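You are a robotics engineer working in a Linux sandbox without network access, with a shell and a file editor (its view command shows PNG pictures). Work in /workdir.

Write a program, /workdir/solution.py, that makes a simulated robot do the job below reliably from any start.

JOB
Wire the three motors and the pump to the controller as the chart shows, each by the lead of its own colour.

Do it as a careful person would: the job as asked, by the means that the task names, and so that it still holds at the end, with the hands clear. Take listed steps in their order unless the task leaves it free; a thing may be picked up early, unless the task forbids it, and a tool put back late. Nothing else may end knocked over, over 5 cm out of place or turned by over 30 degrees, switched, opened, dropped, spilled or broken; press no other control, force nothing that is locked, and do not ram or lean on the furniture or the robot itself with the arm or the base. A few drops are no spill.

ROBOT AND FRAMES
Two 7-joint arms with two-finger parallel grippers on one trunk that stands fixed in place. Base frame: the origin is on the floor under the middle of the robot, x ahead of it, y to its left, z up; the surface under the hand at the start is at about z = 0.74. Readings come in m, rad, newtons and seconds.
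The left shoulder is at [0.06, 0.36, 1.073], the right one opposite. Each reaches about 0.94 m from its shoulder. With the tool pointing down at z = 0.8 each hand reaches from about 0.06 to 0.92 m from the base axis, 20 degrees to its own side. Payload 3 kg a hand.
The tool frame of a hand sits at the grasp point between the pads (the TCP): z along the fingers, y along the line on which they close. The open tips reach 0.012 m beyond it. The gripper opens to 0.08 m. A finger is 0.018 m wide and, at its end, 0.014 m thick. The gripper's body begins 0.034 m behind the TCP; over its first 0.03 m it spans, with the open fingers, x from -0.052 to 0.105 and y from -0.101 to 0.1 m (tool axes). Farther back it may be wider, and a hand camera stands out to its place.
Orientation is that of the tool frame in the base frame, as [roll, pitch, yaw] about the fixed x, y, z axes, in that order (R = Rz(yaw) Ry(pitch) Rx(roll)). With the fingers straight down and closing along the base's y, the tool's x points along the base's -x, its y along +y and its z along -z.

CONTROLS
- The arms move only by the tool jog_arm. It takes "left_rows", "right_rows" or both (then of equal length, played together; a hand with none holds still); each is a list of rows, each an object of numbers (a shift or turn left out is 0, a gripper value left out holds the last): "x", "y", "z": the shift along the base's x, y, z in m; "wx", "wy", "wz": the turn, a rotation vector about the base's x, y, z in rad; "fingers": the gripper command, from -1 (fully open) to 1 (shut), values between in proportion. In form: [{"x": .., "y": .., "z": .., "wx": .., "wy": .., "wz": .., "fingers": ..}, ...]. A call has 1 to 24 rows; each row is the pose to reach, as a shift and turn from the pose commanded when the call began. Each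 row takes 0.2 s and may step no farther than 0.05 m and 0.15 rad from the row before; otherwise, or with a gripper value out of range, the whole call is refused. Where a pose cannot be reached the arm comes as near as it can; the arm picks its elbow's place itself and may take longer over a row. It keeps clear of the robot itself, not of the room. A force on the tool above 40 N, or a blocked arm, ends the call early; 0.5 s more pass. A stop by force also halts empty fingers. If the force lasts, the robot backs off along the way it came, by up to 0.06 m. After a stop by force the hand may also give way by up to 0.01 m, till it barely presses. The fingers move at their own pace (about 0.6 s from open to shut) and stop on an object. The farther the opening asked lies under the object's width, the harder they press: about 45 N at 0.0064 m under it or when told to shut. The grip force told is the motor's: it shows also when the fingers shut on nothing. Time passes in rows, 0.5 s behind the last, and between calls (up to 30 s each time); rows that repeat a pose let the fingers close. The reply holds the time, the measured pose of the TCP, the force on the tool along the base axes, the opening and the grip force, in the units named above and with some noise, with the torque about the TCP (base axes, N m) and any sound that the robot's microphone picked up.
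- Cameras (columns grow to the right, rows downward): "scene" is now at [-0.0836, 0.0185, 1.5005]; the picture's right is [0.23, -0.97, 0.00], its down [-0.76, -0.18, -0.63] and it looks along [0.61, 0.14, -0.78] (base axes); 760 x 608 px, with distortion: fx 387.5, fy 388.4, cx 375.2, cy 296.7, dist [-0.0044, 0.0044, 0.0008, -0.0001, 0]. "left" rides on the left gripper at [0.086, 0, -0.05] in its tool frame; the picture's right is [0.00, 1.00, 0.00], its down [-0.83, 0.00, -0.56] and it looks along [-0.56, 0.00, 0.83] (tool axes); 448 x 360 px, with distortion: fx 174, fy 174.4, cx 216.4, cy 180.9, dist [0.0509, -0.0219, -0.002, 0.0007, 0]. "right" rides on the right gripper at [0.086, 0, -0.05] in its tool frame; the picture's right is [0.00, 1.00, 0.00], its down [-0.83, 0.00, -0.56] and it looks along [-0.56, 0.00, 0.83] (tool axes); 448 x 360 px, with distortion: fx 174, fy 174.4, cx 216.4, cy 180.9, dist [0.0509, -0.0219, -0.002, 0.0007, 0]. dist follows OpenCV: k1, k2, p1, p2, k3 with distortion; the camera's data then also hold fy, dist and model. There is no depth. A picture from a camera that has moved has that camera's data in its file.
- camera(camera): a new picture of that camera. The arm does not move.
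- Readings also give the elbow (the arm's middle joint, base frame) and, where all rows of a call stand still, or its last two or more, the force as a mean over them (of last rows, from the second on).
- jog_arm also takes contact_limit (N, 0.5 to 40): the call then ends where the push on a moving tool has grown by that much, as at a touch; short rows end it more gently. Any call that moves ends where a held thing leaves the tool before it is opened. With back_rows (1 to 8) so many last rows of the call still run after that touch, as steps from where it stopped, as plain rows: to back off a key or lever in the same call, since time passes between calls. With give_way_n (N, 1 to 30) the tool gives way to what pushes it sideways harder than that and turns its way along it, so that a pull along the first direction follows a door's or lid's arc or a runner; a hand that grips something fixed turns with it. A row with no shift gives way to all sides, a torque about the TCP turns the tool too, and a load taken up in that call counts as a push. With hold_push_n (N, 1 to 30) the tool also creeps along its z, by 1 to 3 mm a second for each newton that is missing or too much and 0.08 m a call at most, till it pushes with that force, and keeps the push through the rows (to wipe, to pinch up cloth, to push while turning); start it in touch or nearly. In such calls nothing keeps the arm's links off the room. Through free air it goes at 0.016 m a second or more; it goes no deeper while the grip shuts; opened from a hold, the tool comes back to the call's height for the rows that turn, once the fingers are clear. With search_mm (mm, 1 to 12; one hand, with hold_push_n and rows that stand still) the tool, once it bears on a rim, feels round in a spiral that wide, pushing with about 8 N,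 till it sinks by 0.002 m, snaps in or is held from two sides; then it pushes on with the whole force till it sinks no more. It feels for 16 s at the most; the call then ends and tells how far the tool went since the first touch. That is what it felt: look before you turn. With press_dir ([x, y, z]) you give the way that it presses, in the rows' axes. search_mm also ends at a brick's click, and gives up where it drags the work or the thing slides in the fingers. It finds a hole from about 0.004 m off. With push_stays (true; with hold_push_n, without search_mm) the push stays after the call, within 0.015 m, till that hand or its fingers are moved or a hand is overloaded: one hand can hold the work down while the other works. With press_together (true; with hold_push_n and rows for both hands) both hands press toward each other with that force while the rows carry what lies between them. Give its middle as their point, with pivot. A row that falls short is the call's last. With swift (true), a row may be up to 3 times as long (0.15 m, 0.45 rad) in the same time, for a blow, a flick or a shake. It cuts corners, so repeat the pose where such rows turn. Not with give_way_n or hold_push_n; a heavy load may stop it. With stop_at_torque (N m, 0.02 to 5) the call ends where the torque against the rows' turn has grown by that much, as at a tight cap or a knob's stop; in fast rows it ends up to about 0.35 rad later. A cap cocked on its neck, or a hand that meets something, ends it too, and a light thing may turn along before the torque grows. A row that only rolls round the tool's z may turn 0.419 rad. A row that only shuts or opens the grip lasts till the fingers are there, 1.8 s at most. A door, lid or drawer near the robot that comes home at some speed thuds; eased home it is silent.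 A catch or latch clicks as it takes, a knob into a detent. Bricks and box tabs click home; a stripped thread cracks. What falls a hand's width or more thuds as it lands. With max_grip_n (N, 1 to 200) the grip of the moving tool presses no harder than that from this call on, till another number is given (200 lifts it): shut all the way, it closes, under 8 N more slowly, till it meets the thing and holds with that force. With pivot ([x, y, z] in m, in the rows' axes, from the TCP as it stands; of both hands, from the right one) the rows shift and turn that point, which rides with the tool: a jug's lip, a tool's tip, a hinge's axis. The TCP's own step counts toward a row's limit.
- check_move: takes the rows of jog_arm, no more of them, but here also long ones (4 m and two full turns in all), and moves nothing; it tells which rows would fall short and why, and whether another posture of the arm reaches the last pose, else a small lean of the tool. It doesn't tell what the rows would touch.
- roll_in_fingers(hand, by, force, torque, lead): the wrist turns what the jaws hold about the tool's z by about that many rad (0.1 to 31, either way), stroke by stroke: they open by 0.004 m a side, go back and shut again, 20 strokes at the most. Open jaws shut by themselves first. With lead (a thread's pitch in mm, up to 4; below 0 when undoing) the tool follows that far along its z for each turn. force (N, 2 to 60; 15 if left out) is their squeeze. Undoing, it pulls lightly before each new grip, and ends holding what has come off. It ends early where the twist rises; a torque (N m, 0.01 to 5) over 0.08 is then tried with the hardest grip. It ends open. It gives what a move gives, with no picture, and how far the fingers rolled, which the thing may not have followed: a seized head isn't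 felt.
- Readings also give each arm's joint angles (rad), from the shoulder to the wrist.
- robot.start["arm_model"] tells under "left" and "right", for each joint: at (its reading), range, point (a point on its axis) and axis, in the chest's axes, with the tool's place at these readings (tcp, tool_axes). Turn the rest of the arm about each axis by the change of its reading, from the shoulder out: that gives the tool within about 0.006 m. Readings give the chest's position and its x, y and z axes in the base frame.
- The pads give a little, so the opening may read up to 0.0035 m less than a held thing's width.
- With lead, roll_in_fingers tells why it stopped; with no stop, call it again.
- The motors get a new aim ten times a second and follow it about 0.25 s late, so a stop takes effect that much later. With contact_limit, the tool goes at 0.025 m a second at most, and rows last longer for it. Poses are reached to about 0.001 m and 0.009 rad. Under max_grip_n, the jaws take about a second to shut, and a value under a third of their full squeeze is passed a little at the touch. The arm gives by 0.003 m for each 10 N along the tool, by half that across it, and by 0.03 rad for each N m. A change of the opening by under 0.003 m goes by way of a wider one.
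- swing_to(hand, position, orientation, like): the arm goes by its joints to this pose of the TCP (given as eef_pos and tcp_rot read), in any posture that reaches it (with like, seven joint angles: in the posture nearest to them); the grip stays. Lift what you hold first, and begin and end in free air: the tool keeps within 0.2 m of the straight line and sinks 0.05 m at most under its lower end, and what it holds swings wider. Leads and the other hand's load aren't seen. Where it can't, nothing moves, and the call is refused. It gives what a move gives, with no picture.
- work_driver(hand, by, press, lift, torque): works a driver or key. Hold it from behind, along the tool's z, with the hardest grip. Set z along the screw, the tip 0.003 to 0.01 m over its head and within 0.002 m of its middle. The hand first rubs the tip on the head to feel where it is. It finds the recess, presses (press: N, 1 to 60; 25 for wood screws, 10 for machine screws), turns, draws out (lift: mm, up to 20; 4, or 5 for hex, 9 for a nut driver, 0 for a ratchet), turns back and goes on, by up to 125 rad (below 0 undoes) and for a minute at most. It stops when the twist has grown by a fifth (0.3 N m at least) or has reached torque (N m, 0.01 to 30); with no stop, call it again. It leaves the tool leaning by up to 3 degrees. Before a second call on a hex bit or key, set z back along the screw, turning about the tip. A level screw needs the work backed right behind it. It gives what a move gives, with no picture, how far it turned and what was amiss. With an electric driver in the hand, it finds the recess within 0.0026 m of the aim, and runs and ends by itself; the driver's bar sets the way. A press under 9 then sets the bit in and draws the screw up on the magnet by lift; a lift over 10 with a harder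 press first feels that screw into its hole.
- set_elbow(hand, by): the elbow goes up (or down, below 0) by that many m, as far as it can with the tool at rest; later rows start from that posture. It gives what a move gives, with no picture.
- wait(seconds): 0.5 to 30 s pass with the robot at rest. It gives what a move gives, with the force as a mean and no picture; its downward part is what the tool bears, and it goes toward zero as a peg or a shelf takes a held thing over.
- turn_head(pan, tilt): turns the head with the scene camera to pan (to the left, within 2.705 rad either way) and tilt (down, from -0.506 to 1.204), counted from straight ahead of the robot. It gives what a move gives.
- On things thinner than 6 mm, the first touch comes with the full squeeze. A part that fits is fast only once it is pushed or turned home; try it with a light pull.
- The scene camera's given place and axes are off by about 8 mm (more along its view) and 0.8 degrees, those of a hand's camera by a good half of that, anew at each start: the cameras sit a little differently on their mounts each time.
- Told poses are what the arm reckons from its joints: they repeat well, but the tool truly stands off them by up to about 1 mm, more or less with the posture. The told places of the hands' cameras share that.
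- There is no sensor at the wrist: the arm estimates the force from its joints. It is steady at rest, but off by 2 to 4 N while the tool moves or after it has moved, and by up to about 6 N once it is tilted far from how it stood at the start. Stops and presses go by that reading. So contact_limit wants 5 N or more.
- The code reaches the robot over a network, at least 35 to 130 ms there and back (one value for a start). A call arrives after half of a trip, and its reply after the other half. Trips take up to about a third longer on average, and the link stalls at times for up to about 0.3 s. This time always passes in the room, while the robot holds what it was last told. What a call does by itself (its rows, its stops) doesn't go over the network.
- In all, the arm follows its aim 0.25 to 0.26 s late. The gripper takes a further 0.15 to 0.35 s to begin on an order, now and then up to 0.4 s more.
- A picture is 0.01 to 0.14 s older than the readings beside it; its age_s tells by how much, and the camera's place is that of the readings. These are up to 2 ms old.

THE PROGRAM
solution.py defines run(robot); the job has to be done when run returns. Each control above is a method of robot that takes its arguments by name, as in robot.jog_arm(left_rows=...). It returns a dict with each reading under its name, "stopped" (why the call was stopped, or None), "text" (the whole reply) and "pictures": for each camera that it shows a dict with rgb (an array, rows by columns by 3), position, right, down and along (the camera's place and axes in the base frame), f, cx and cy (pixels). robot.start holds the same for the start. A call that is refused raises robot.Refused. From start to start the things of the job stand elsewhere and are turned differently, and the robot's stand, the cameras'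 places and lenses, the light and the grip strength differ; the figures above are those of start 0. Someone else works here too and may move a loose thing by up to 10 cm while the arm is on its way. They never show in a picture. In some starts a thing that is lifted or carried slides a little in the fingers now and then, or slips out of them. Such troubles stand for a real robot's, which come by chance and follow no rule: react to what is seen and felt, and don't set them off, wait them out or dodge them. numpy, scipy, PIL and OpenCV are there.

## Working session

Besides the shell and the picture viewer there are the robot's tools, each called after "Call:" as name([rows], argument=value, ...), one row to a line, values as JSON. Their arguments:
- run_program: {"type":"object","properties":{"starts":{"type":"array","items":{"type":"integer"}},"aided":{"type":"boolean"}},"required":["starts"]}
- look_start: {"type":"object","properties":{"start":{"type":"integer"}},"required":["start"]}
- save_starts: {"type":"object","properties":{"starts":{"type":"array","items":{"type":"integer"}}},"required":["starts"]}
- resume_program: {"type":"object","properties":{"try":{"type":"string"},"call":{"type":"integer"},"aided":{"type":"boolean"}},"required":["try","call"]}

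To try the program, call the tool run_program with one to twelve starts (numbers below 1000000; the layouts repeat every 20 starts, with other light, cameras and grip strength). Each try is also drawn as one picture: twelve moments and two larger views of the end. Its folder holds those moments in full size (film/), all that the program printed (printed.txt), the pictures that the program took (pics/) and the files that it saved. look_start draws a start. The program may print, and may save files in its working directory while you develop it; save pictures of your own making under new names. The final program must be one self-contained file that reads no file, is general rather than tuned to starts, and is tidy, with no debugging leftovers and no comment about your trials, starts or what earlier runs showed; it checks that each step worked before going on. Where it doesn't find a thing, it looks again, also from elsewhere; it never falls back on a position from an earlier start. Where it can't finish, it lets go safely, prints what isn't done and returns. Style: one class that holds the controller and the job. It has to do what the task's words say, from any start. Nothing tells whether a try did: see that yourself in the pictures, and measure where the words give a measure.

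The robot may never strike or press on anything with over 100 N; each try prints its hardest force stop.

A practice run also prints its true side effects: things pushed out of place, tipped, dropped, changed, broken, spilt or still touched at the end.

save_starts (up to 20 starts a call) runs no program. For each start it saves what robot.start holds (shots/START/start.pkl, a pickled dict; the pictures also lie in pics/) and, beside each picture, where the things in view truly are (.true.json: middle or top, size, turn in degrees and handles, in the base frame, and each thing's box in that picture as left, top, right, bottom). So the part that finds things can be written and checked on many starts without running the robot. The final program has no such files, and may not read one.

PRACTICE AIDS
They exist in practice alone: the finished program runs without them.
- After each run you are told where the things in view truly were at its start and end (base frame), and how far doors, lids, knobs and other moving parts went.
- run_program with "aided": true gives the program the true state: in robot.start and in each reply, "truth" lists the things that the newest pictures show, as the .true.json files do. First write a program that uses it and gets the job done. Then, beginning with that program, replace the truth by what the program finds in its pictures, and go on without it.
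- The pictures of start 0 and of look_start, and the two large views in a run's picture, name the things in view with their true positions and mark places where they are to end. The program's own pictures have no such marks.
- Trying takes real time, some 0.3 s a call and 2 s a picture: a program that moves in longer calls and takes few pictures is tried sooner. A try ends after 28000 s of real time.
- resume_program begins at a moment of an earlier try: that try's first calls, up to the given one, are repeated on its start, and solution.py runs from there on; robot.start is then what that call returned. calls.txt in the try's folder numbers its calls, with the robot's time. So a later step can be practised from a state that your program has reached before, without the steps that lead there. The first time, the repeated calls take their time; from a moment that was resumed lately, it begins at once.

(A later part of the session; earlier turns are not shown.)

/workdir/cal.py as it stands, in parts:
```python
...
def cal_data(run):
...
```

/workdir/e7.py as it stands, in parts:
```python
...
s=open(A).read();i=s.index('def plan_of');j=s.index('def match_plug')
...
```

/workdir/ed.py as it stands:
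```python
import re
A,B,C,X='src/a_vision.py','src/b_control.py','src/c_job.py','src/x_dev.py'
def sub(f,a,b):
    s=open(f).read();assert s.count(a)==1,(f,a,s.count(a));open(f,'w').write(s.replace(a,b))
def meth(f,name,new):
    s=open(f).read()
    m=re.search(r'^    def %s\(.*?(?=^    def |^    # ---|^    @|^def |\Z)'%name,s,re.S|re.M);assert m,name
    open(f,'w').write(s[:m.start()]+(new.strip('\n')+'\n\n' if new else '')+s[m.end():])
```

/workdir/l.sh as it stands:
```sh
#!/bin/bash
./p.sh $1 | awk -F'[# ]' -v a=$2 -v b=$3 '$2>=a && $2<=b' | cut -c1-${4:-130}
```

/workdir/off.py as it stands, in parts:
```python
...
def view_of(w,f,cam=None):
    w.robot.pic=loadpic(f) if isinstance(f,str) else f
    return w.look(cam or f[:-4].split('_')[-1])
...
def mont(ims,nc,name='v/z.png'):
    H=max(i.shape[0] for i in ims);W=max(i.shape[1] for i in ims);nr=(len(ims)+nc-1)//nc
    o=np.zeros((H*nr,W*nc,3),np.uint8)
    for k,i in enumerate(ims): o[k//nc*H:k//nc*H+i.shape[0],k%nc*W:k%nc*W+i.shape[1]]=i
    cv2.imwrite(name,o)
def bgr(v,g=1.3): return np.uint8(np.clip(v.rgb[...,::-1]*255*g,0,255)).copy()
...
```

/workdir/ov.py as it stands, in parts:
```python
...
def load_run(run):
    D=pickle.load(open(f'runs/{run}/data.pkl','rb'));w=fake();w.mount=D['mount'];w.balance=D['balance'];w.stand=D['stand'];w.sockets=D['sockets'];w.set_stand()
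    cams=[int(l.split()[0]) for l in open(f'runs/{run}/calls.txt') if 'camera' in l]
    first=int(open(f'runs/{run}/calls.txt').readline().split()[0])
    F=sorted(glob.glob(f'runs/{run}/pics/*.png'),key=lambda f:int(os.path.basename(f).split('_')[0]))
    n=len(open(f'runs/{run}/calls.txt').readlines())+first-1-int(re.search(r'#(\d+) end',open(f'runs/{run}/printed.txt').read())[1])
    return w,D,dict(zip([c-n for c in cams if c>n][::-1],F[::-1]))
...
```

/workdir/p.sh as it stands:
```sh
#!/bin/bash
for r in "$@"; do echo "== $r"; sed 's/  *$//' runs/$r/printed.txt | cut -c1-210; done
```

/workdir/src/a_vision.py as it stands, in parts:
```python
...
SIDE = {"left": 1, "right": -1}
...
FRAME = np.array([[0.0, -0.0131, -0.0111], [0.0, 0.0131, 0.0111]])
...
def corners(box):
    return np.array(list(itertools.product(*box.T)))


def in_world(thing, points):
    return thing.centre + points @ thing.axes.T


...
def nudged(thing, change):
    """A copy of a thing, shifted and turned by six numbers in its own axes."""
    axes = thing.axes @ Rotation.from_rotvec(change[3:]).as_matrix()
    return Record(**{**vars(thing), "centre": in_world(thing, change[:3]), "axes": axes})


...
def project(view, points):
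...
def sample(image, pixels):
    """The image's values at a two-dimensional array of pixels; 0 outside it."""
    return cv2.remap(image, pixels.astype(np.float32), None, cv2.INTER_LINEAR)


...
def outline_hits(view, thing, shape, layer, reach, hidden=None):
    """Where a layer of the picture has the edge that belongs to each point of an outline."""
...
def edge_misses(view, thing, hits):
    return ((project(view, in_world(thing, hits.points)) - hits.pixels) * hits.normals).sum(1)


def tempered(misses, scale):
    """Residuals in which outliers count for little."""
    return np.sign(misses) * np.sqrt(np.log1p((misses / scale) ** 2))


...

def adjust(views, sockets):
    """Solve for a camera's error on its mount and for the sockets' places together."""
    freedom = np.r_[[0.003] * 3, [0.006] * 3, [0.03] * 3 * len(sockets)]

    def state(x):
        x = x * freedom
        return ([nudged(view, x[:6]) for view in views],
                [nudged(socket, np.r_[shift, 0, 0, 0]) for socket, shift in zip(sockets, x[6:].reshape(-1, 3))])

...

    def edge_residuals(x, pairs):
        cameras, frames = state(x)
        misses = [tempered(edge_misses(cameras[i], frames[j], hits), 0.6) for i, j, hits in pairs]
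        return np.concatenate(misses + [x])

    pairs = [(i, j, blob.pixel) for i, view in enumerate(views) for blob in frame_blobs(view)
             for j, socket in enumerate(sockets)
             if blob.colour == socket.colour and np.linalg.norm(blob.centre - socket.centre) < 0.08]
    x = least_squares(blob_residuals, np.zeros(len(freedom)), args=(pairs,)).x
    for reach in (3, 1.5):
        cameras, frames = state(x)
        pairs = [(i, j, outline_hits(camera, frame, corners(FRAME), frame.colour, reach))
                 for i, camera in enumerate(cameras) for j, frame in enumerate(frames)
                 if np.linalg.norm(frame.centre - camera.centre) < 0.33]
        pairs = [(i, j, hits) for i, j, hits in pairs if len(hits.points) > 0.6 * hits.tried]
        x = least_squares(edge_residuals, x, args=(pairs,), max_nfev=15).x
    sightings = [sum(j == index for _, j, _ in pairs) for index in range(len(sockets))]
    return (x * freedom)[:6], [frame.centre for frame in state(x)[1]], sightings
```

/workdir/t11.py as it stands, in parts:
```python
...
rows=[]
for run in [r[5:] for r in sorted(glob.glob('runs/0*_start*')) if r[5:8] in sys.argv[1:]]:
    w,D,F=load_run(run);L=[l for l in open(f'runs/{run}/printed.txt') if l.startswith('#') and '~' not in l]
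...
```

```bash
cd /workdir && nproc && python3 - <<'EOF'
from ed import *
sub(A,'''def adjust(views, sockets):''','''def adjust(views, sockets, reaches=(5, 4, 3, 2, 1.5)):''')
sub(A,'''    def edge_residuals(x, pairs):
        cameras, frames = state(x)
        misses = [tempered(edge_misses(cameras[i], frames[j], hits), 0.6) for i, j, hits in pairs]''','''    def edge_residuals(x, pairs, reach):
        cameras, frames = state(x)
        misses = [tempered(edge_misses(cameras[i], frames[j], hits), 0.4 * reach) for i, j, hits in pairs]''')
sub(A,"    for reach in (3, 1.5):\n        cameras","    for reach in reaches:\n        cameras")
sub(A,"args=(pairs,), max_nfev=15)","args=(pairs, reach), max_nfev=15)")
EOF
cat > t13.py <<'EOF'
from cal import *
from multiprocessing import Pool
Y=np.array([-.29,-.18,-.054,-.018,.018,.054,.18,.29])
def truth(D):
    x=min((.58,.63,.68,.73,.78),key=lambda x:abs(x-D['stand'].centre[0]));y=round(D['stand'].centre[1]*100)/100
    return np.c_[[x]*8,Y+y,[.785]*8]
def one(run):
    cv2.setNumThreads(1)
    w,D,V=cal_data(run);T=truth(D);o=run
    for h in SIDE:
        socks=w.sockets[::SIDE[h]];t=T[::SIDE[h]][2:]
        old=np.array([s.places[h] for s in D['sockets'][::SIDE[h]][2:]])-t
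        t0=time.process_time();m,cs,sg=adjust(V[h],socks);e=np.array(cs)[2:]-t
        f=lambda e:'%4.1f %4.1f %4.1f ~%.1f'%(*e.mean(0)*1e3,np.abs(e-e.mean(0)).max()*1e3)
        o+=' | %s -> %s %s'%(f(old),f(e),''.join(map(str,sg[2:])))
    return o
if __name__=='__main__':
    runs=[d[5:] for b in sys.argv[1:] for d in sorted(glob.glob(f'runs/{b}_*'))]
    for l in Pool().imap(one,runs): print(l[9:])
EOF
time python3 t13.py 020 027
```

```text
2
61 | -1.4 -2.2 -0.4 ~1.2 -> -1.4 -2.2 -0.4 ~1.2 446652 |  2.2 -1.0  0.9 ~0.8 ->  2.2 -1.0  0.9 ~0.8 446652
62 | -2.0  1.0 -0.2 ~0.7 -> -2.0  1.0 -0.2 ~0.7 446652 |  0.1 -0.7  0.4 ~1.0 ->  0.1 -0.7  0.4 ~1.0 446652
63 |  1.3  0.7  0.1 ~0.7 ->  1.3  0.7  0.1 ~0.7 456642 | -1.7  0.4  0.7 ~0.6 -> -1.7  0.4  0.7 ~0.6 446652
66 | -0.7 -2.1 -0.3 ~1.9 -> -0.7 -2.1 -0.3 ~1.9 446652 |  0.9  1.3  0.7 ~2.5 ->  0.9  1.4  0.7 ~2.5 446642
67 |  1.2 -0.5 -0.4 ~0.5 ->  1.2 -0.5 -0.4 ~0.5 446652 | -0.1  2.5  0.0 ~1.1 -> -0.1  2.5  0.0 ~1.1 446642
68 |  0.6  2.1 -0.3 ~1.2 ->  0.6  2.1 -0.3 ~1.2 446652 | -1.7 -0.8 -0.4 ~0.6 -> -1.7 -0.8 -0.4 ~0.7 446652
69 |  1.5  0.9 -2.4 ~1.2 ->  1.5  0.9 -2.4 ~1.2 446652 | -1.3  0.9  0.5 ~0.4 -> -1.3  0.9  0.5 ~0.4 446652
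71 | -1.9  0.4 -0.6 ~0.8 -> -1.9  0.4 -0.6 ~0.8 446652 |  0.5  0.1  0.2 ~0.9 -> -1.0 -1.4  0.6 ~5.6 344612
72 | -0.8 -1.8 -0.8 ~0.6 -> -0.8 -1.8 -0.9 ~0.6 446652 |  1.2 -0.3  0.4 ~0.3 ->  1.2 -0.3  0.4 ~0.3 446652
75 |  1.4  2.1  0.3 ~0.8 ->  1.4  2.1  0.3 ~0.8 446652 | -0.1  1.8  0.5 ~1.5 -> -0.1  1.8  0.4 ~1.4 456632
80 | -1.7  0.6 -0.4 ~1.2 -> -1.7  0.6 -0.4 ~1.2 446652 |  0.4 -1.3  0.3 ~0.8 ->  0.4 -1.3  0.3 ~0.7 446652
88 |  0.7 -0.9 -0.7 ~0.9 ->  0.7 -0.9 -0.7 ~0.8 446652 | -0.4  1.0  0.1 ~0.8 -> -0.5  1.0  0.1 ~0.7 446652
100 | -1.7 -2.0  0.7 ~1.1 -> -1.7 -2.0  0.7 ~1.1 446652 | -1.0 -1.3 -0.8 ~0.7 -> -1.2 -1.0 -0.4 ~1.0 466622
104 | -1.9  0.2 -0.4 ~0.6 -> -1.9  0.2 -0.4 ~0.6 446652 |  0.0 -1.4  0.4 ~1.3 -> -0.2 -1.3  0.3 ~0.8 446652
107 |  2.1 -0.9  2.5 ~3.5 ->  2.0 -0.9  2.3 ~2.9 446652 | -0.3  2.0  0.2 ~0.2 -> -0.3  2.0  0.2 ~0.2 446652
108 | -2.1 -1.2 -0.5 ~0.5 -> -2.1 -1.2 -0.5 ~0.5 456552 |  1.2 -1.0 -0.2 ~0.4 ->  1.2 -1.1 -0.2 ~0.4 446652
110 |  1.2 -1.0  0.3 ~1.7 ->  1.2 -1.1  0.3 ~1.6 446652 | -0.4  0.6 -0.1 ~1.1 -> -0.4  0.6 -0.1 ~1.1 446652
111 | -0.6 -3.2 -0.3 ~0.8 -> -0.6 -3.2 -0.3 ~0.8 446652 |  1.4  1.7  0.5 ~1.4 ->  1.4  1.6  0.5 ~1.4 446632
112 | -1.4 -0.4  0.1 ~1.5 -> -1.4 -0.4  0.1 ~1.5 446652 |  1.5  0.4 -1.0 ~2.0 ->  1.5  0.4 -1.0 ~2.0 446652
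115 | -2.2  0.1 -1.0 ~1.2 -> -2.2  0.1 -1.0 ~1.2 446652 |  0.0 -1.2 -0.1 ~1.0 ->  0.0 -1.2  0.0 ~1.0 466642
119 | -0.7  2.1 -0.3 ~0.8 -> -0.7  2.1 -0.3 ~0.8 446652 | -1.5 -1.2  0.1 ~0.4 -> -1.5 -1.2  0.1 ~0.4 446642
120 |  1.5 -0.8 -0.4 ~1.0 ->  1.5 -0.8 -0.4 ~1.0 446652 | -0.6  2.0  0.5 ~1.4 -> -0.6  2.0  0.6 ~1.4 446642
135 | -1.0 -0.4  0.3 ~0.6 -> -1.0 -0.4  0.3 ~0.6 446652 |  0.1 -0.9 -0.1 ~0.6 ->  0.1 -0.9 -0.1 ~0.6 446652
155 | -2.9  1.5  2.0 ~1.9 -> -2.9  1.5  1.9 ~2.0 446652 |  0.1 -2.1  1.0 ~2.1 ->  0.0 -2.1  1.0 ~2.1 456642
real	2m56.863s
user	4m37.142s
sys	0m2.102s
```

```bash
cd /workdir && cat > t14.py <<'EOF'
from t13 import *
def lens(v,d):
    M=v.matrix.copy();M[0,0]*=1+d[0];M[1,1]*=1+d[0]+d[1];M[:2,2]+=d[2:4];ds=v.dist.copy();ds[0]+=d[4]
    return Record(**{**vars(v),'matrix':M,'dist':ds})
def refit(views,socks,m,cs,fl,fv):
    fr=np.r_[[.004]*3,[.006]*3,fl,[.03]*3*len(socks),list(fv)*len(views)]+1e-12
    x0=np.r_[m,np.zeros(len(fr)-6)]/fr
    def state(x):
        x=x*fr;pv=x[11+3*len(socks):].reshape(-1,6)
        return [lens(nudged(v,x[:6]+p),x[6:11]) for v,p in zip(views,pv)],[Record(colour=s.colour,axes=np.eye(3),centre=c+d) for s,c,d in zip(socks,cs,x[11:11+3*len(socks)].reshape(-1,3))]
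    def res(x,pairs):
        C,Fr=state(x);return np.concatenate([tempered(edge_misses(C[i],Fr[j],h)+.2,.6) for i,j,h in pairs]+[x])
    x=x0
    for reach in (4,2):
        C,Fr=state(x)
        pairs=[(i,j,outline_hits(c,f,corners(FRAME),f.colour,reach)) for i,c in enumerate(C) for j,f in enumerate(Fr) if np.linalg.norm(f.centre-c.centre)<.33]
        pairs=[p for p in pairs if len(p[2].points)>.6*p[2].tried]
        r=least_squares(res,x,args=(pairs,),max_nfev=15);x=r.x
    return x*fr,np.array([f.centre for f in state(x)[1]]),r.cost
if __name__=='__main__':
  np.set_printoptions(precision=1)
  for a in sys.argv[1:]:
    run,h=a.split(':');w,D,V=cal_data(run);socks=w.sockets[::SIDE[h]][2:];t=truth(D)[::SIDE[h]][2:]
    cs=[s.places[h] for s in D['sockets'][::SIDE[h]][2:]];print(a)
    for name,fl,fv in (('plain',[0]*5,[0]*6),('f',[.02,0,0,0,0],[0]*6),('lens',[.02,.005,2,2,.02],[0]*6),('views',[0]*5,[.001]*3+[.002]*3)):
        x,c,cost=refit(V[h],socks,D['mount'][h],cs,fl,fv);e=(c-t)*1e3
        print(' %6s %.0f'%(name,cost),x[:6]*1e3,x[6:11]*[1e3,1e3,1,1,1e3],e.mean(0),'~%.1f'%np.abs(e-e.mean(0)).max())
        if name=='views': print(x[-36:].reshape(6,6)*1e3)
EOF
python3 t14.py 027_start107:left 027_start155:left 020_start66:right 027_start112:right
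```

```text
027_start107:left
  plain 209 [ 4.3 -2.1  4.9 -3.1 -4.3 -7.5] [-0. -0. -0.  0.  0.] [ 2.  -0.4  2.3] ~1.1
      f 207 [ 4.3 -2.9  2.8 -6.4 -4.4 -7.3] [11.9 -0.  -0.  -0.   0. ] [ 2.1 -0.3  2.1] ~1.0
   lens 189 [ 5.  -4.   2.9  7.8 -1.  -8.3] [ 4.1  6.   1.1 -3.9  1.5] [2.5 0.1 2.3] ~1.5
  views 76 [ 0.8 -0.8  7.3  0.6  4.7 -9.1] [ 0.  0. -0. -0.  0.] [ 1.9 -1.7  2. ] ~3.2
[[-2.  -0.5  0.1 -0.3 -2.1 -0.7]
 [-2.1  1.3  0.5 -0.9 -1.3  0.1]
 [ 0.8  0.1 -0.8  0.6  2.  -0.6]
 [ 1.5 -0.7  0.4  0.7  1.1  0.2]
 [ 1.2 -0.  -0.3 -0.3  0.6 -0. ]
 [ 0.6 -0.2  0.6  0.2  0.3  0. ]]
027_start155:left
  plain 140 [ 1.5  4.3 -8.3  1.6  1.3 -1.3] [ 0.  0. -0.  0. -0.] [-2.7  1.8  1.9] ~1.5
      f 140 [ 1.8  4.1 -9.3  0.1  0.4 -1.1] [ 5.8  0.  -0.   0.  -0. ] [-2.6  1.8  1.9] ~1.4
   lens 129 [ 2.2  3.2 -8.6  4.1  1.4 -1. ] [ 2.1  7.6  0.6 -2.  -1.7] [-2.5  1.9  2.1] ~1.1
  views 74 [-0.   3.9 -4.4  0.6  3.2 -3. ] [-0. -0.  0.  0. -0.] [-2.3  0.8  0.3] ~3.9
[[-2.  -0.3  0.5 -0.2 -2.  -0.8]
 [-0.8  0.   0.4  0.2 -0.6  0.7]
 [ 0.5  0.3 -0.7  0.6  2.  -0. ]
 [ 0.8 -0.5 -0.6  0.3  0.3  0. ]
 [ 1.2  0.5  0.1 -1.   0.6 -0.5]
 [ 0.3  0.1  0.1  0.1  0.1  0.2]]
020_start66:right
  plain 149 [-1.4 -0.4  2.4 -9.9  7.4 -6.7] [-0.  0. -0.  0. -0.] [0.8 1.2 0.7] ~1.1
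      f 147 [ -1.8  -0.7   1.2 -11.6   8.7  -6.8] [ 7.2 -0.  -0.   0.  -0. ] [0.8 1.1 0.7] ~1.1
   lens 129 [-2.6 -1.8  2.5 -0.9  5.1 -6. ] [-4.   6.7 -1.3 -3.3  0.8] [1.1 0.8 0.7] ~0.5
  views 111 [ 1.1  1.2  5.  -9.4  0.8 -3.8] [ 0. -0. -0.  0.  0.] [0.6 1.9 1.6] ~4.5
[[ 2.6 -0.   0.6  0.   2.5 -0.4]
 [ 2.2  0.5  0.6 -0.1  0.8 -0.7]
 [-1.3 -0.2 -0.5 -0.5 -0.8 -0.2]
 [-1.8 -0.2 -0.5  0.1 -0.7 -0.4]
 [-1.  -0.2 -0.4 -0.5 -1.2  1.3]
 [-0.6  0.2  0.6 -0.1 -0.5  0. ]]
027_start112:right
  plain 105 [-1.3 -1.2 -4.8  0.7 -6.8  1.9] [ 0. -0. -0.  0. -0.] [ 1.6  0.3 -1.4] ~2.5
      f 101 [-1.4 -1.3 -5.3 -0.1 -6.4  1.8] [ 3.  0. -0.  0.  0.] [ 1.6  0.2 -1.4] ~2.6
   lens 76 [ 0.8  0.  -6.8  5.5 -2.5  1.4] [ 5.  -4.   2.5  0.1  3.5] [ 1.6  0.5 -0.9] ~1.9
  views 23 [-3.3 -1.5 -5.8  0.1 -2.4  0.7] [ 0. -0.  0.  0.  0.] [ 1.4 -0.5 -1.2] ~1.6
[[-1.  -0.1  0.3  0.5 -1.1  0.8]
 [-0.4  0.3 -0.2 -0.4  0.4  0.3]
 [-0.1 -0.4  0.1  0.8  0.1 -0.4]
 [ 1.   0.1 -0.3 -0.1  0.  -0.1]
 [ 0.1  0.2  0.3 -0.3  0.2 -0.1]
 [ 0.2 -0.1 -0.6 -0.4  0.1 -0.4]]
```

```bash
cd /workdir; python3 ov.py 027_start108:0:115 027_start108:190:240 027_start108:380:800
```

```text
21
```

View /workdir/v/z.png

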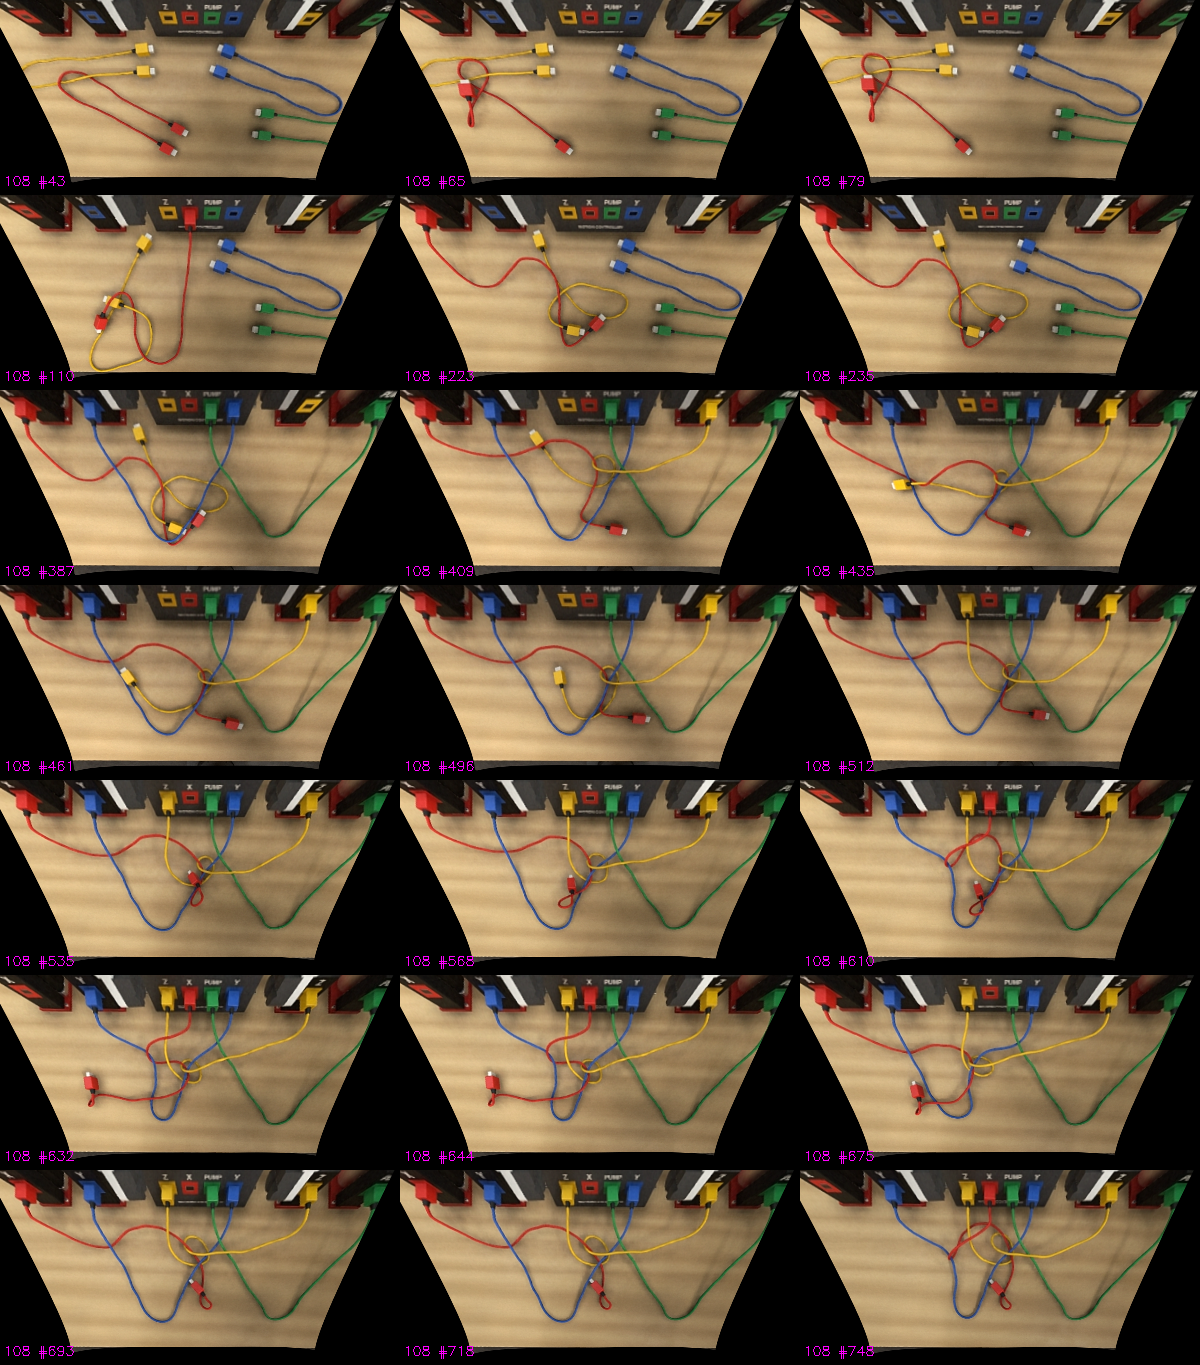

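```bash
cd /workdir && ./l.sh 027_start135 0 2000 120 | grep -v -E "SWING| S " ; ./l.sh 027_start115 0 2000 120 | grep -E " I |push|pop|UNPLUG"; python3 ov.py 027_start135:0:330
```

```text
== 027_start135
#53 stand [0.68  0.109 0.74 ] 0.09 L-R [-1.1  0.5  0.3]
#63  grasp r L t0 ti0.18 c0.0 (162,13) 17.3
#73   push [0.3 0.5 -0.1] f0.74[-1.1 1.1 -0.0 -0] q -0.5 0.8
#84  grasp r L t0 ti0.18 c0.0 (204,54) 17.3
#93   push [-1.0 0.5 0.7] f0.75[-2.6 1.4 0.3 0] q -0.6 0.7
#105  grasp g L t90 ti0.00 fl11 op38 c2.0 (169,-123) 22.7
#106  lay (163,-65)
#121  grasp g R t0 ti0.18 c0.0 (161,-71) 16.9
#129   push [1.4 0.1 -0.1] f0.80[3.2 -1.1 -0.5 1] q -0.2 0.2
#140  grasp g R t0 ti0.18 c0.0 (190,-149) 17.3
#153   push [2.7 0.4 -1.5] f0.64[4.0 -1.3 -1.1 2] q 0.2 -0.5
#161  PULL yellow
#166  grasp y L t0 ti0.25 op24 c0.3 (85,175) 3.2
#167    ~ touch  (196,99,35)
#171  PULL True (196,99)
#172    ~ None ['heard: pop'] (321,471,270)
#178  AIM not seen y(187,77)-94
#202 I g1.39 . . g1.26 r0.00 . . r1.15 latched 3
#210  grasp y L t0 ti0.18 op23 c0.0 (18,18) FAILED 0.0
#213  PULL yellow
#218  grasp y L t0 s-0.35 ti0.25 op29 c0.9 (184,128) 2.9
#222  PULL True (137,168)
#230    ~ touch  (161,116,28)
#232  grasp y L t90 ti-0.55 fl10 op38 c3.2 (161,116) FAILED -1.0
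#241  grasp y L t0 s-0.17 ti0.05 fl5 c2.7 (163,114) 17.3
#242  lay (215,99)
#258  grasp y R t180 ti-0.30 c1.0 (214,97) 17.3
#260  layout (190,-6)
#273   push [-0.6 -1.0 -1.1] f0.79[-0.6 -2.0 -0.3 9] q 0.2 -1.2
#291 I g1.39 y1.09 . g1.32 r0.00 . . r1.19 latched 4
#297  grasp y L t0 ti0.18 op23 c0.0 (18,18) FAILED 0.0
#310  grasp y L t0 ti0.05 fl5 c2.2 (211,-158) 17.3
#314    ~ None ['heard: pop'] (81,90,81)
#319   push [-1.5 -0.3 0.7] f0.62[-5.4 0.9 1.5 -2] q -0.3 0.3
#348 I g1.38 y0.11 . g1.47 r0.00 y1.26 . r1.19 latched 4
#351    ~ touch  (18,17,63)
#355  grasp y L t0 ti0.18 op23 c0.0 (18,18) FAILED -1.0
#363  grasp y R t0 ti0.18 op23 c0.0 (16,-180) FAILED 0.0
#369  PULL yellow
#369  PULL False (110,-170)
#369  UNPLUG yellow
#373    ~ touch  (17,55,64)
#377  grasp y R t0 ti0.18 op23 c0.0 (17,54) FAILED -1.0
#388  PULL yellow
#388  PULL False (110,-170)
#388  UNPLUG yellow
#392    ~ touch  (17,54,64)
#396  grasp y R t0 ti0.18 op23 c0.0 (17,54) FAILED -1.0
#404  PULL yellow
#404  PULL False (77,45)
#404  UNPLUG yellow
#407    ~ touch  (17,55,64)
#411  grasp y R t0 ti0.18 op23 c0.0 (17,54) FAILED -1.0
#421  PULL red
#421  PULL False (77,45)
#421  UNPLUG red
#425  grasp r L t0 ti0.18 op23 c0.0 (17,291) 17.3
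#426    ~ None ['heard: pop'] (32,290,54)
#427  layout (170,230)
#440   push [-0.4 0.4 1.8] f0.76[-0.7 0.9 -0.3 -1] q -0.6 0.7
#457 I g1.40 y0.16 . g1.54 r1.37 y0.99 . . latched 4
#462  grasp r R t0 ti0.18 op23 c0.0 (16,-180) FAILED 0.0
#472  grasp r L t0 ti0.18 c0.0 (251,165) 17.3
#482   push [-0.5 0.1 0.2] f0.77[-5.1 1.0 1.8 -5] q 0.1 -0.1
#499  grasp b L t-90 ti0.00 fl11 op38 c5.1 e-40 (84,-52) FAILED 0.0
#503  PULL blue
#508  grasp b L t0 ti0.00 op24 c0.0 (173,-267) 2.2
#511  PULL True (271,-227)
#518  grasp b L t0 ti0.18 fl5 op24 c5.2 e-20 (103,-90) 17.3
#520  layout (170,-34)
#528    ~ None ['SHORT row 1 (row 1: joint 1, 3, 7 at its end (1 is at the shoulder); short by 0.004 m and 0.017 rad)'] 
#533   push [0.1 0.5 0.1] f0.77[-1.0 1.0 -0.4 0] q -2.3 -1.1
#551  grasp b L t0 ti0.18 c0.0 (160,-24) 16.9
#559   push [1.0 0.4 0.5] f0.63[0.3 1.2 -0.4 -2] q -0.7 0.8
#571  grasp y L t90 s0.70 ti0.30 op52 c4.8 (49,-134) 27.7
#572  lay (139,-38)
#586  AIM no grasp y(143,-38)178
#598  grasp y R t180 ti-0.30 c1.0 (132,-40) FAILED 20.5
#616 I g1.37 y0.10 b1.53 g1.48 r1.19 y1.15 b1.46 r1.07 latched 7
#626  grasp y R t0 ti0.18 op23 c0.0 (16,-180) FAILED 0.0
#630  UNPLUG yellow
#632    ~ touch  (18,54,65)
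#636  grasp y R t0 ti0.18 op23 c0.0 (17,54) FAILED -1.0
#643  grasp y R t-90 ti0.00 fl11 op38 c2.0 (140,-36) 22.7
#644  lay (122,-138)
#652  UNPLUG yellow
#655    ~ None ['heard: pop'] (17,54,53)
#656  grasp y R t0 ti0.18 op23 c0.0 (17,54) 16.6
#658  NOLIFT 2
#662   UNSOUND f0.58[-3.7 -1.4 -12.9 -21] (81,-215,78)
#662  lay (85,-200)
#682 I g1.39 y0.15 b1.53 g1.32 r1.12 . b1.43 r1.07 latched 6
#693  grasp y R t0 ti0.18 op23 c0.0 (16,-180) FAILED 0.0
#711  grasp y R t0 ti0.18 fl5 c3.1 (86,-189) 17.3
#714   UNSOUND f0.47[-3.4 -0.9 4.1 12] (86,-189,73)
#714  lay (97,-239)
#729  grasp y R t0 ti0.18 c0.0 (99,-211) 17.3
#739   push [-0.3 0.1 0.6] f0.48[-2.3 -0.8 2.5 16] q -0.5 0.8
#752  grasp y R t90 ti0.00 fl11 op38 c2.0 (109,-108) FAILED 0.0
#766  grasp y R t90 s0.50 ti0.00 op52 c4.4 (106,-107) FAILED 40.0
#779 I g1.39 y1.13 b1.50 g1.39 r1.20 . b1.40 r1.10 latched 7
#790    ~ the force on the tool passed its limit at 40 N (the readings  (103,-105,25)
#790  grasp y L t90 ti0.00 fl11 op38 c5.5 (104,-105) 22.7
#791  lay (176,-50)
#809  grasp y L t0 ti0.18 op24 c1.4 (158,-65) 17.3
#816   UNSOUND f0.74[-4.9 1.2 0.9 -1] (80,89,78)
#816  lay (143,74)
#828 end
#65   push [2.2 1.4 -0.8] f0.70[-0.4 0.5 -0.7 -0] q -0.5 0.7
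#89   push [0.4 1.0 0.1] f0.72[-2.8 0.8 -0.9 1] q -0.6 0.7
#130   push [1.0 -0.6 0.3] f0.69[2.0 -1.3 0.7 -0] q -0.3 0.3
#156   push [1.3 -0.2 -2.2] f0.77[1.2 -1.7 -0.8 5] q 0.1 -0.4
#172    ~ None ['heard: pop'] (318,471,271)
#198   push [-0.9 -0.7 -0.2] f0.93[-0.3 -1.6 0.9 7] q 0.3 -1.1
#219 I g1.33 y1.16 . g1.46 r0.00 . . r1.30 latched 4
#273  UNPLUG yellow
#278    ~ None ['heard: pop'] (30,-180,54)
#284   push [-1.0 0.2 -0.1] f0.57[-2.9 -1.6 0.2 0] q -0.0 -0.2
#299 I g1.32 . . g1.41 r0.00 y1.25 . r1.30 latched 4
#346 I g1.33 . . g1.37 r0.00 y1.09 . r1.32 latched 4
#480   push [0.2 0.4 0.7] f0.77[-2.3 0.7 -0.6 -8] q 0.1 -0.2
#495 I g1.33 . . g1.44 r1.34 y1.20 . r1.30 latched 5
#539   push [2.1 1.5 -0.3] f0.78[-0.3 0.9 -0.6 4] q -2.3 -1.3
#562   push [2.4 -0.4 -0.7] f0.89[2.5 1.0 -2.2 -5] q -0.4 0.4
#567  UNPLUG yellow
#584  UNPLUG yellow
#618 I g1.35 . b1.61 g0.82 r1.00 y1.20 b1.45 r1.29 latched 7
#620  UNPLUG yellow
#656  UNPLUG yellow
#683   push [-1.3 -0.6 0.9] f0.64[-3.3 -1.5 0.9 -2] q 0.2 -0.2
#694 I g1.38 y1.19 b1.64 g1.07 r0.96 y1.23 b1.46 r1.28 latched 8
12
```

View /workdir/v/z.png

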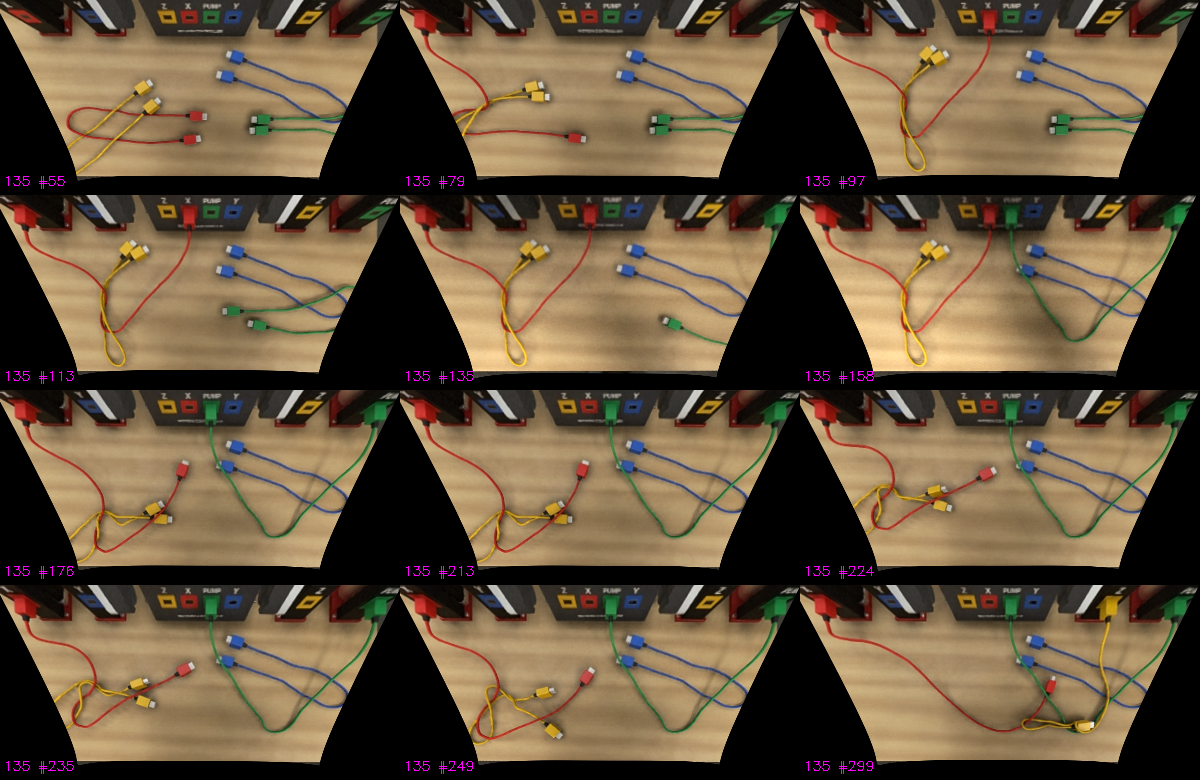

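```bash
cd /workdir && cat > t15.py <<'EOF'
from ov import *
def first_views():
    out={}
    for d in sorted(glob.glob('runs/0*_start*')):
        if d[5:8] in ('012','017','020','027') and os.path.exists(d+'/data.pkl'): out.setdefault(int(d.split('start')[1])%20,[]).append(d[5:])
    return out
if __name__=='__main__':
    R=first_views();print({k:len(v) for k,v in sorted(R.items())})
    ims=[]
    for k in sorted(R):
        w,D,F=load_run(R[k][-1]);res=.002
        G=in_world(w.stand,np.stack(np.meshgrid(np.arange(.03,-.32,-res),np.arange(.40,-.36,-res),[.004],indexing='ij'),-1)[:,:,0])
        n=min(q for q in F if q>D['marks'][0]);v=view_of(w,F[n]);im=sample(bgr(v,.62/np.median(v.rgb[...,0])),project(v,G));cv2.putText(im,str(k),(3,165),0,.6,(255,0,255),1);ims.append(im)
    mont(ims,4)
EOF
python3 t15.py
```

```text
{0: 4, 1: 1, 2: 1, 3: 1, 4: 2, 5: 1, 6: 2, 7: 3, 8: 4, 9: 1, 10: 2, 11: 2, 12: 3, 13: 1, 14: 1, 15: 4, 16: 1, 17: 1, 18: 1, 19: 2}
```

View /workdir/v/z.png

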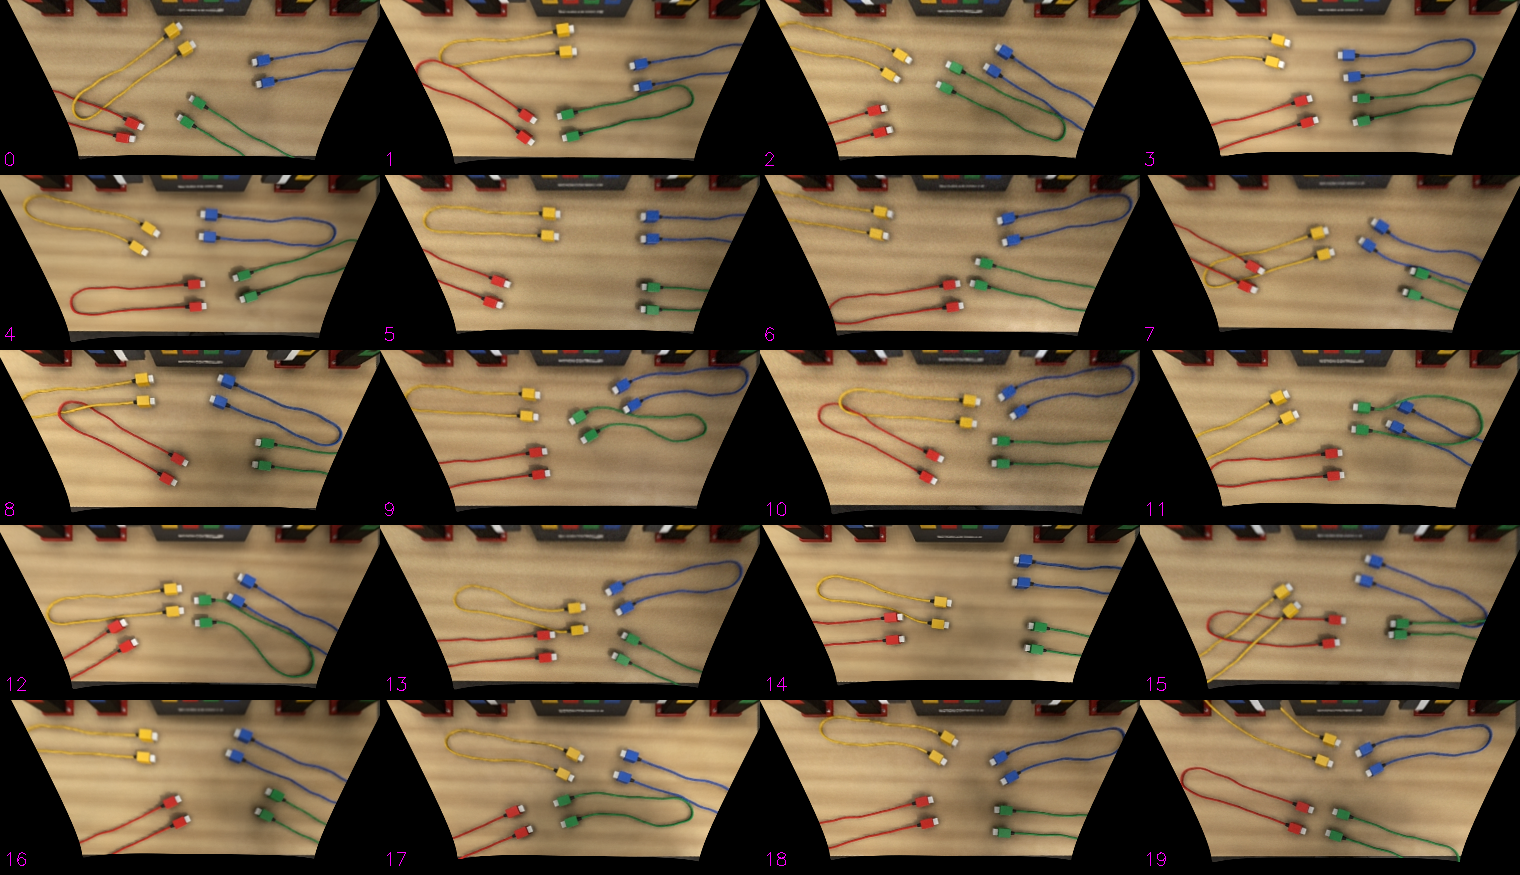

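```bash
cd /workdir && cat > t16.py <<'EOF'
from t15 import *
R=first_views();ims=[]
for k,(g,l) in {0:(.19,.22),7:(.16,.25),8:(.09,.25),10:(.085,.22),15:(.18,.19),11:(.11,-.19),12:(.18,-.15),2:(.19,-.17)}.items():
    w,D,F=load_run(R[k][-1]);res=.00045
    G=in_world(w.stand,np.stack(np.meshgrid(np.arange(-g+.07,-g-.07,-res),np.arange(l+.085,l-.085,-res),[.004],indexing='ij'),-1)[:,:,0])
    n=min(q for q in F if q>D['marks'][0]);c=G[G.shape[0]//2,G.shape[1]//2]
    best=None
    for q in sorted(F):
        if q>n: break
        v=view_of(w,F[q]);px=project(v,G[::40,::40]);ok=((px>0)&(px<[448,360])).all(-1).mean();d=np.linalg.norm(v.centre-c);s=ok**3*(v.centre[2]-.74)/d**3
        if best is None or s>best[0]: best=(s,v)
    v=best[1];im=cv2.remap(bgr(v,.62/np.median(v.rgb[...,0])),project(v,G).astype(np.float32),None,cv2.INTER_CUBIC);cv2.putText(im,str(k),(3,25),0,.6,(255,0,255),1);ims.append(im)
mont(ims,4)
EOF
python3 t16.py
```

```text
(no output)
```

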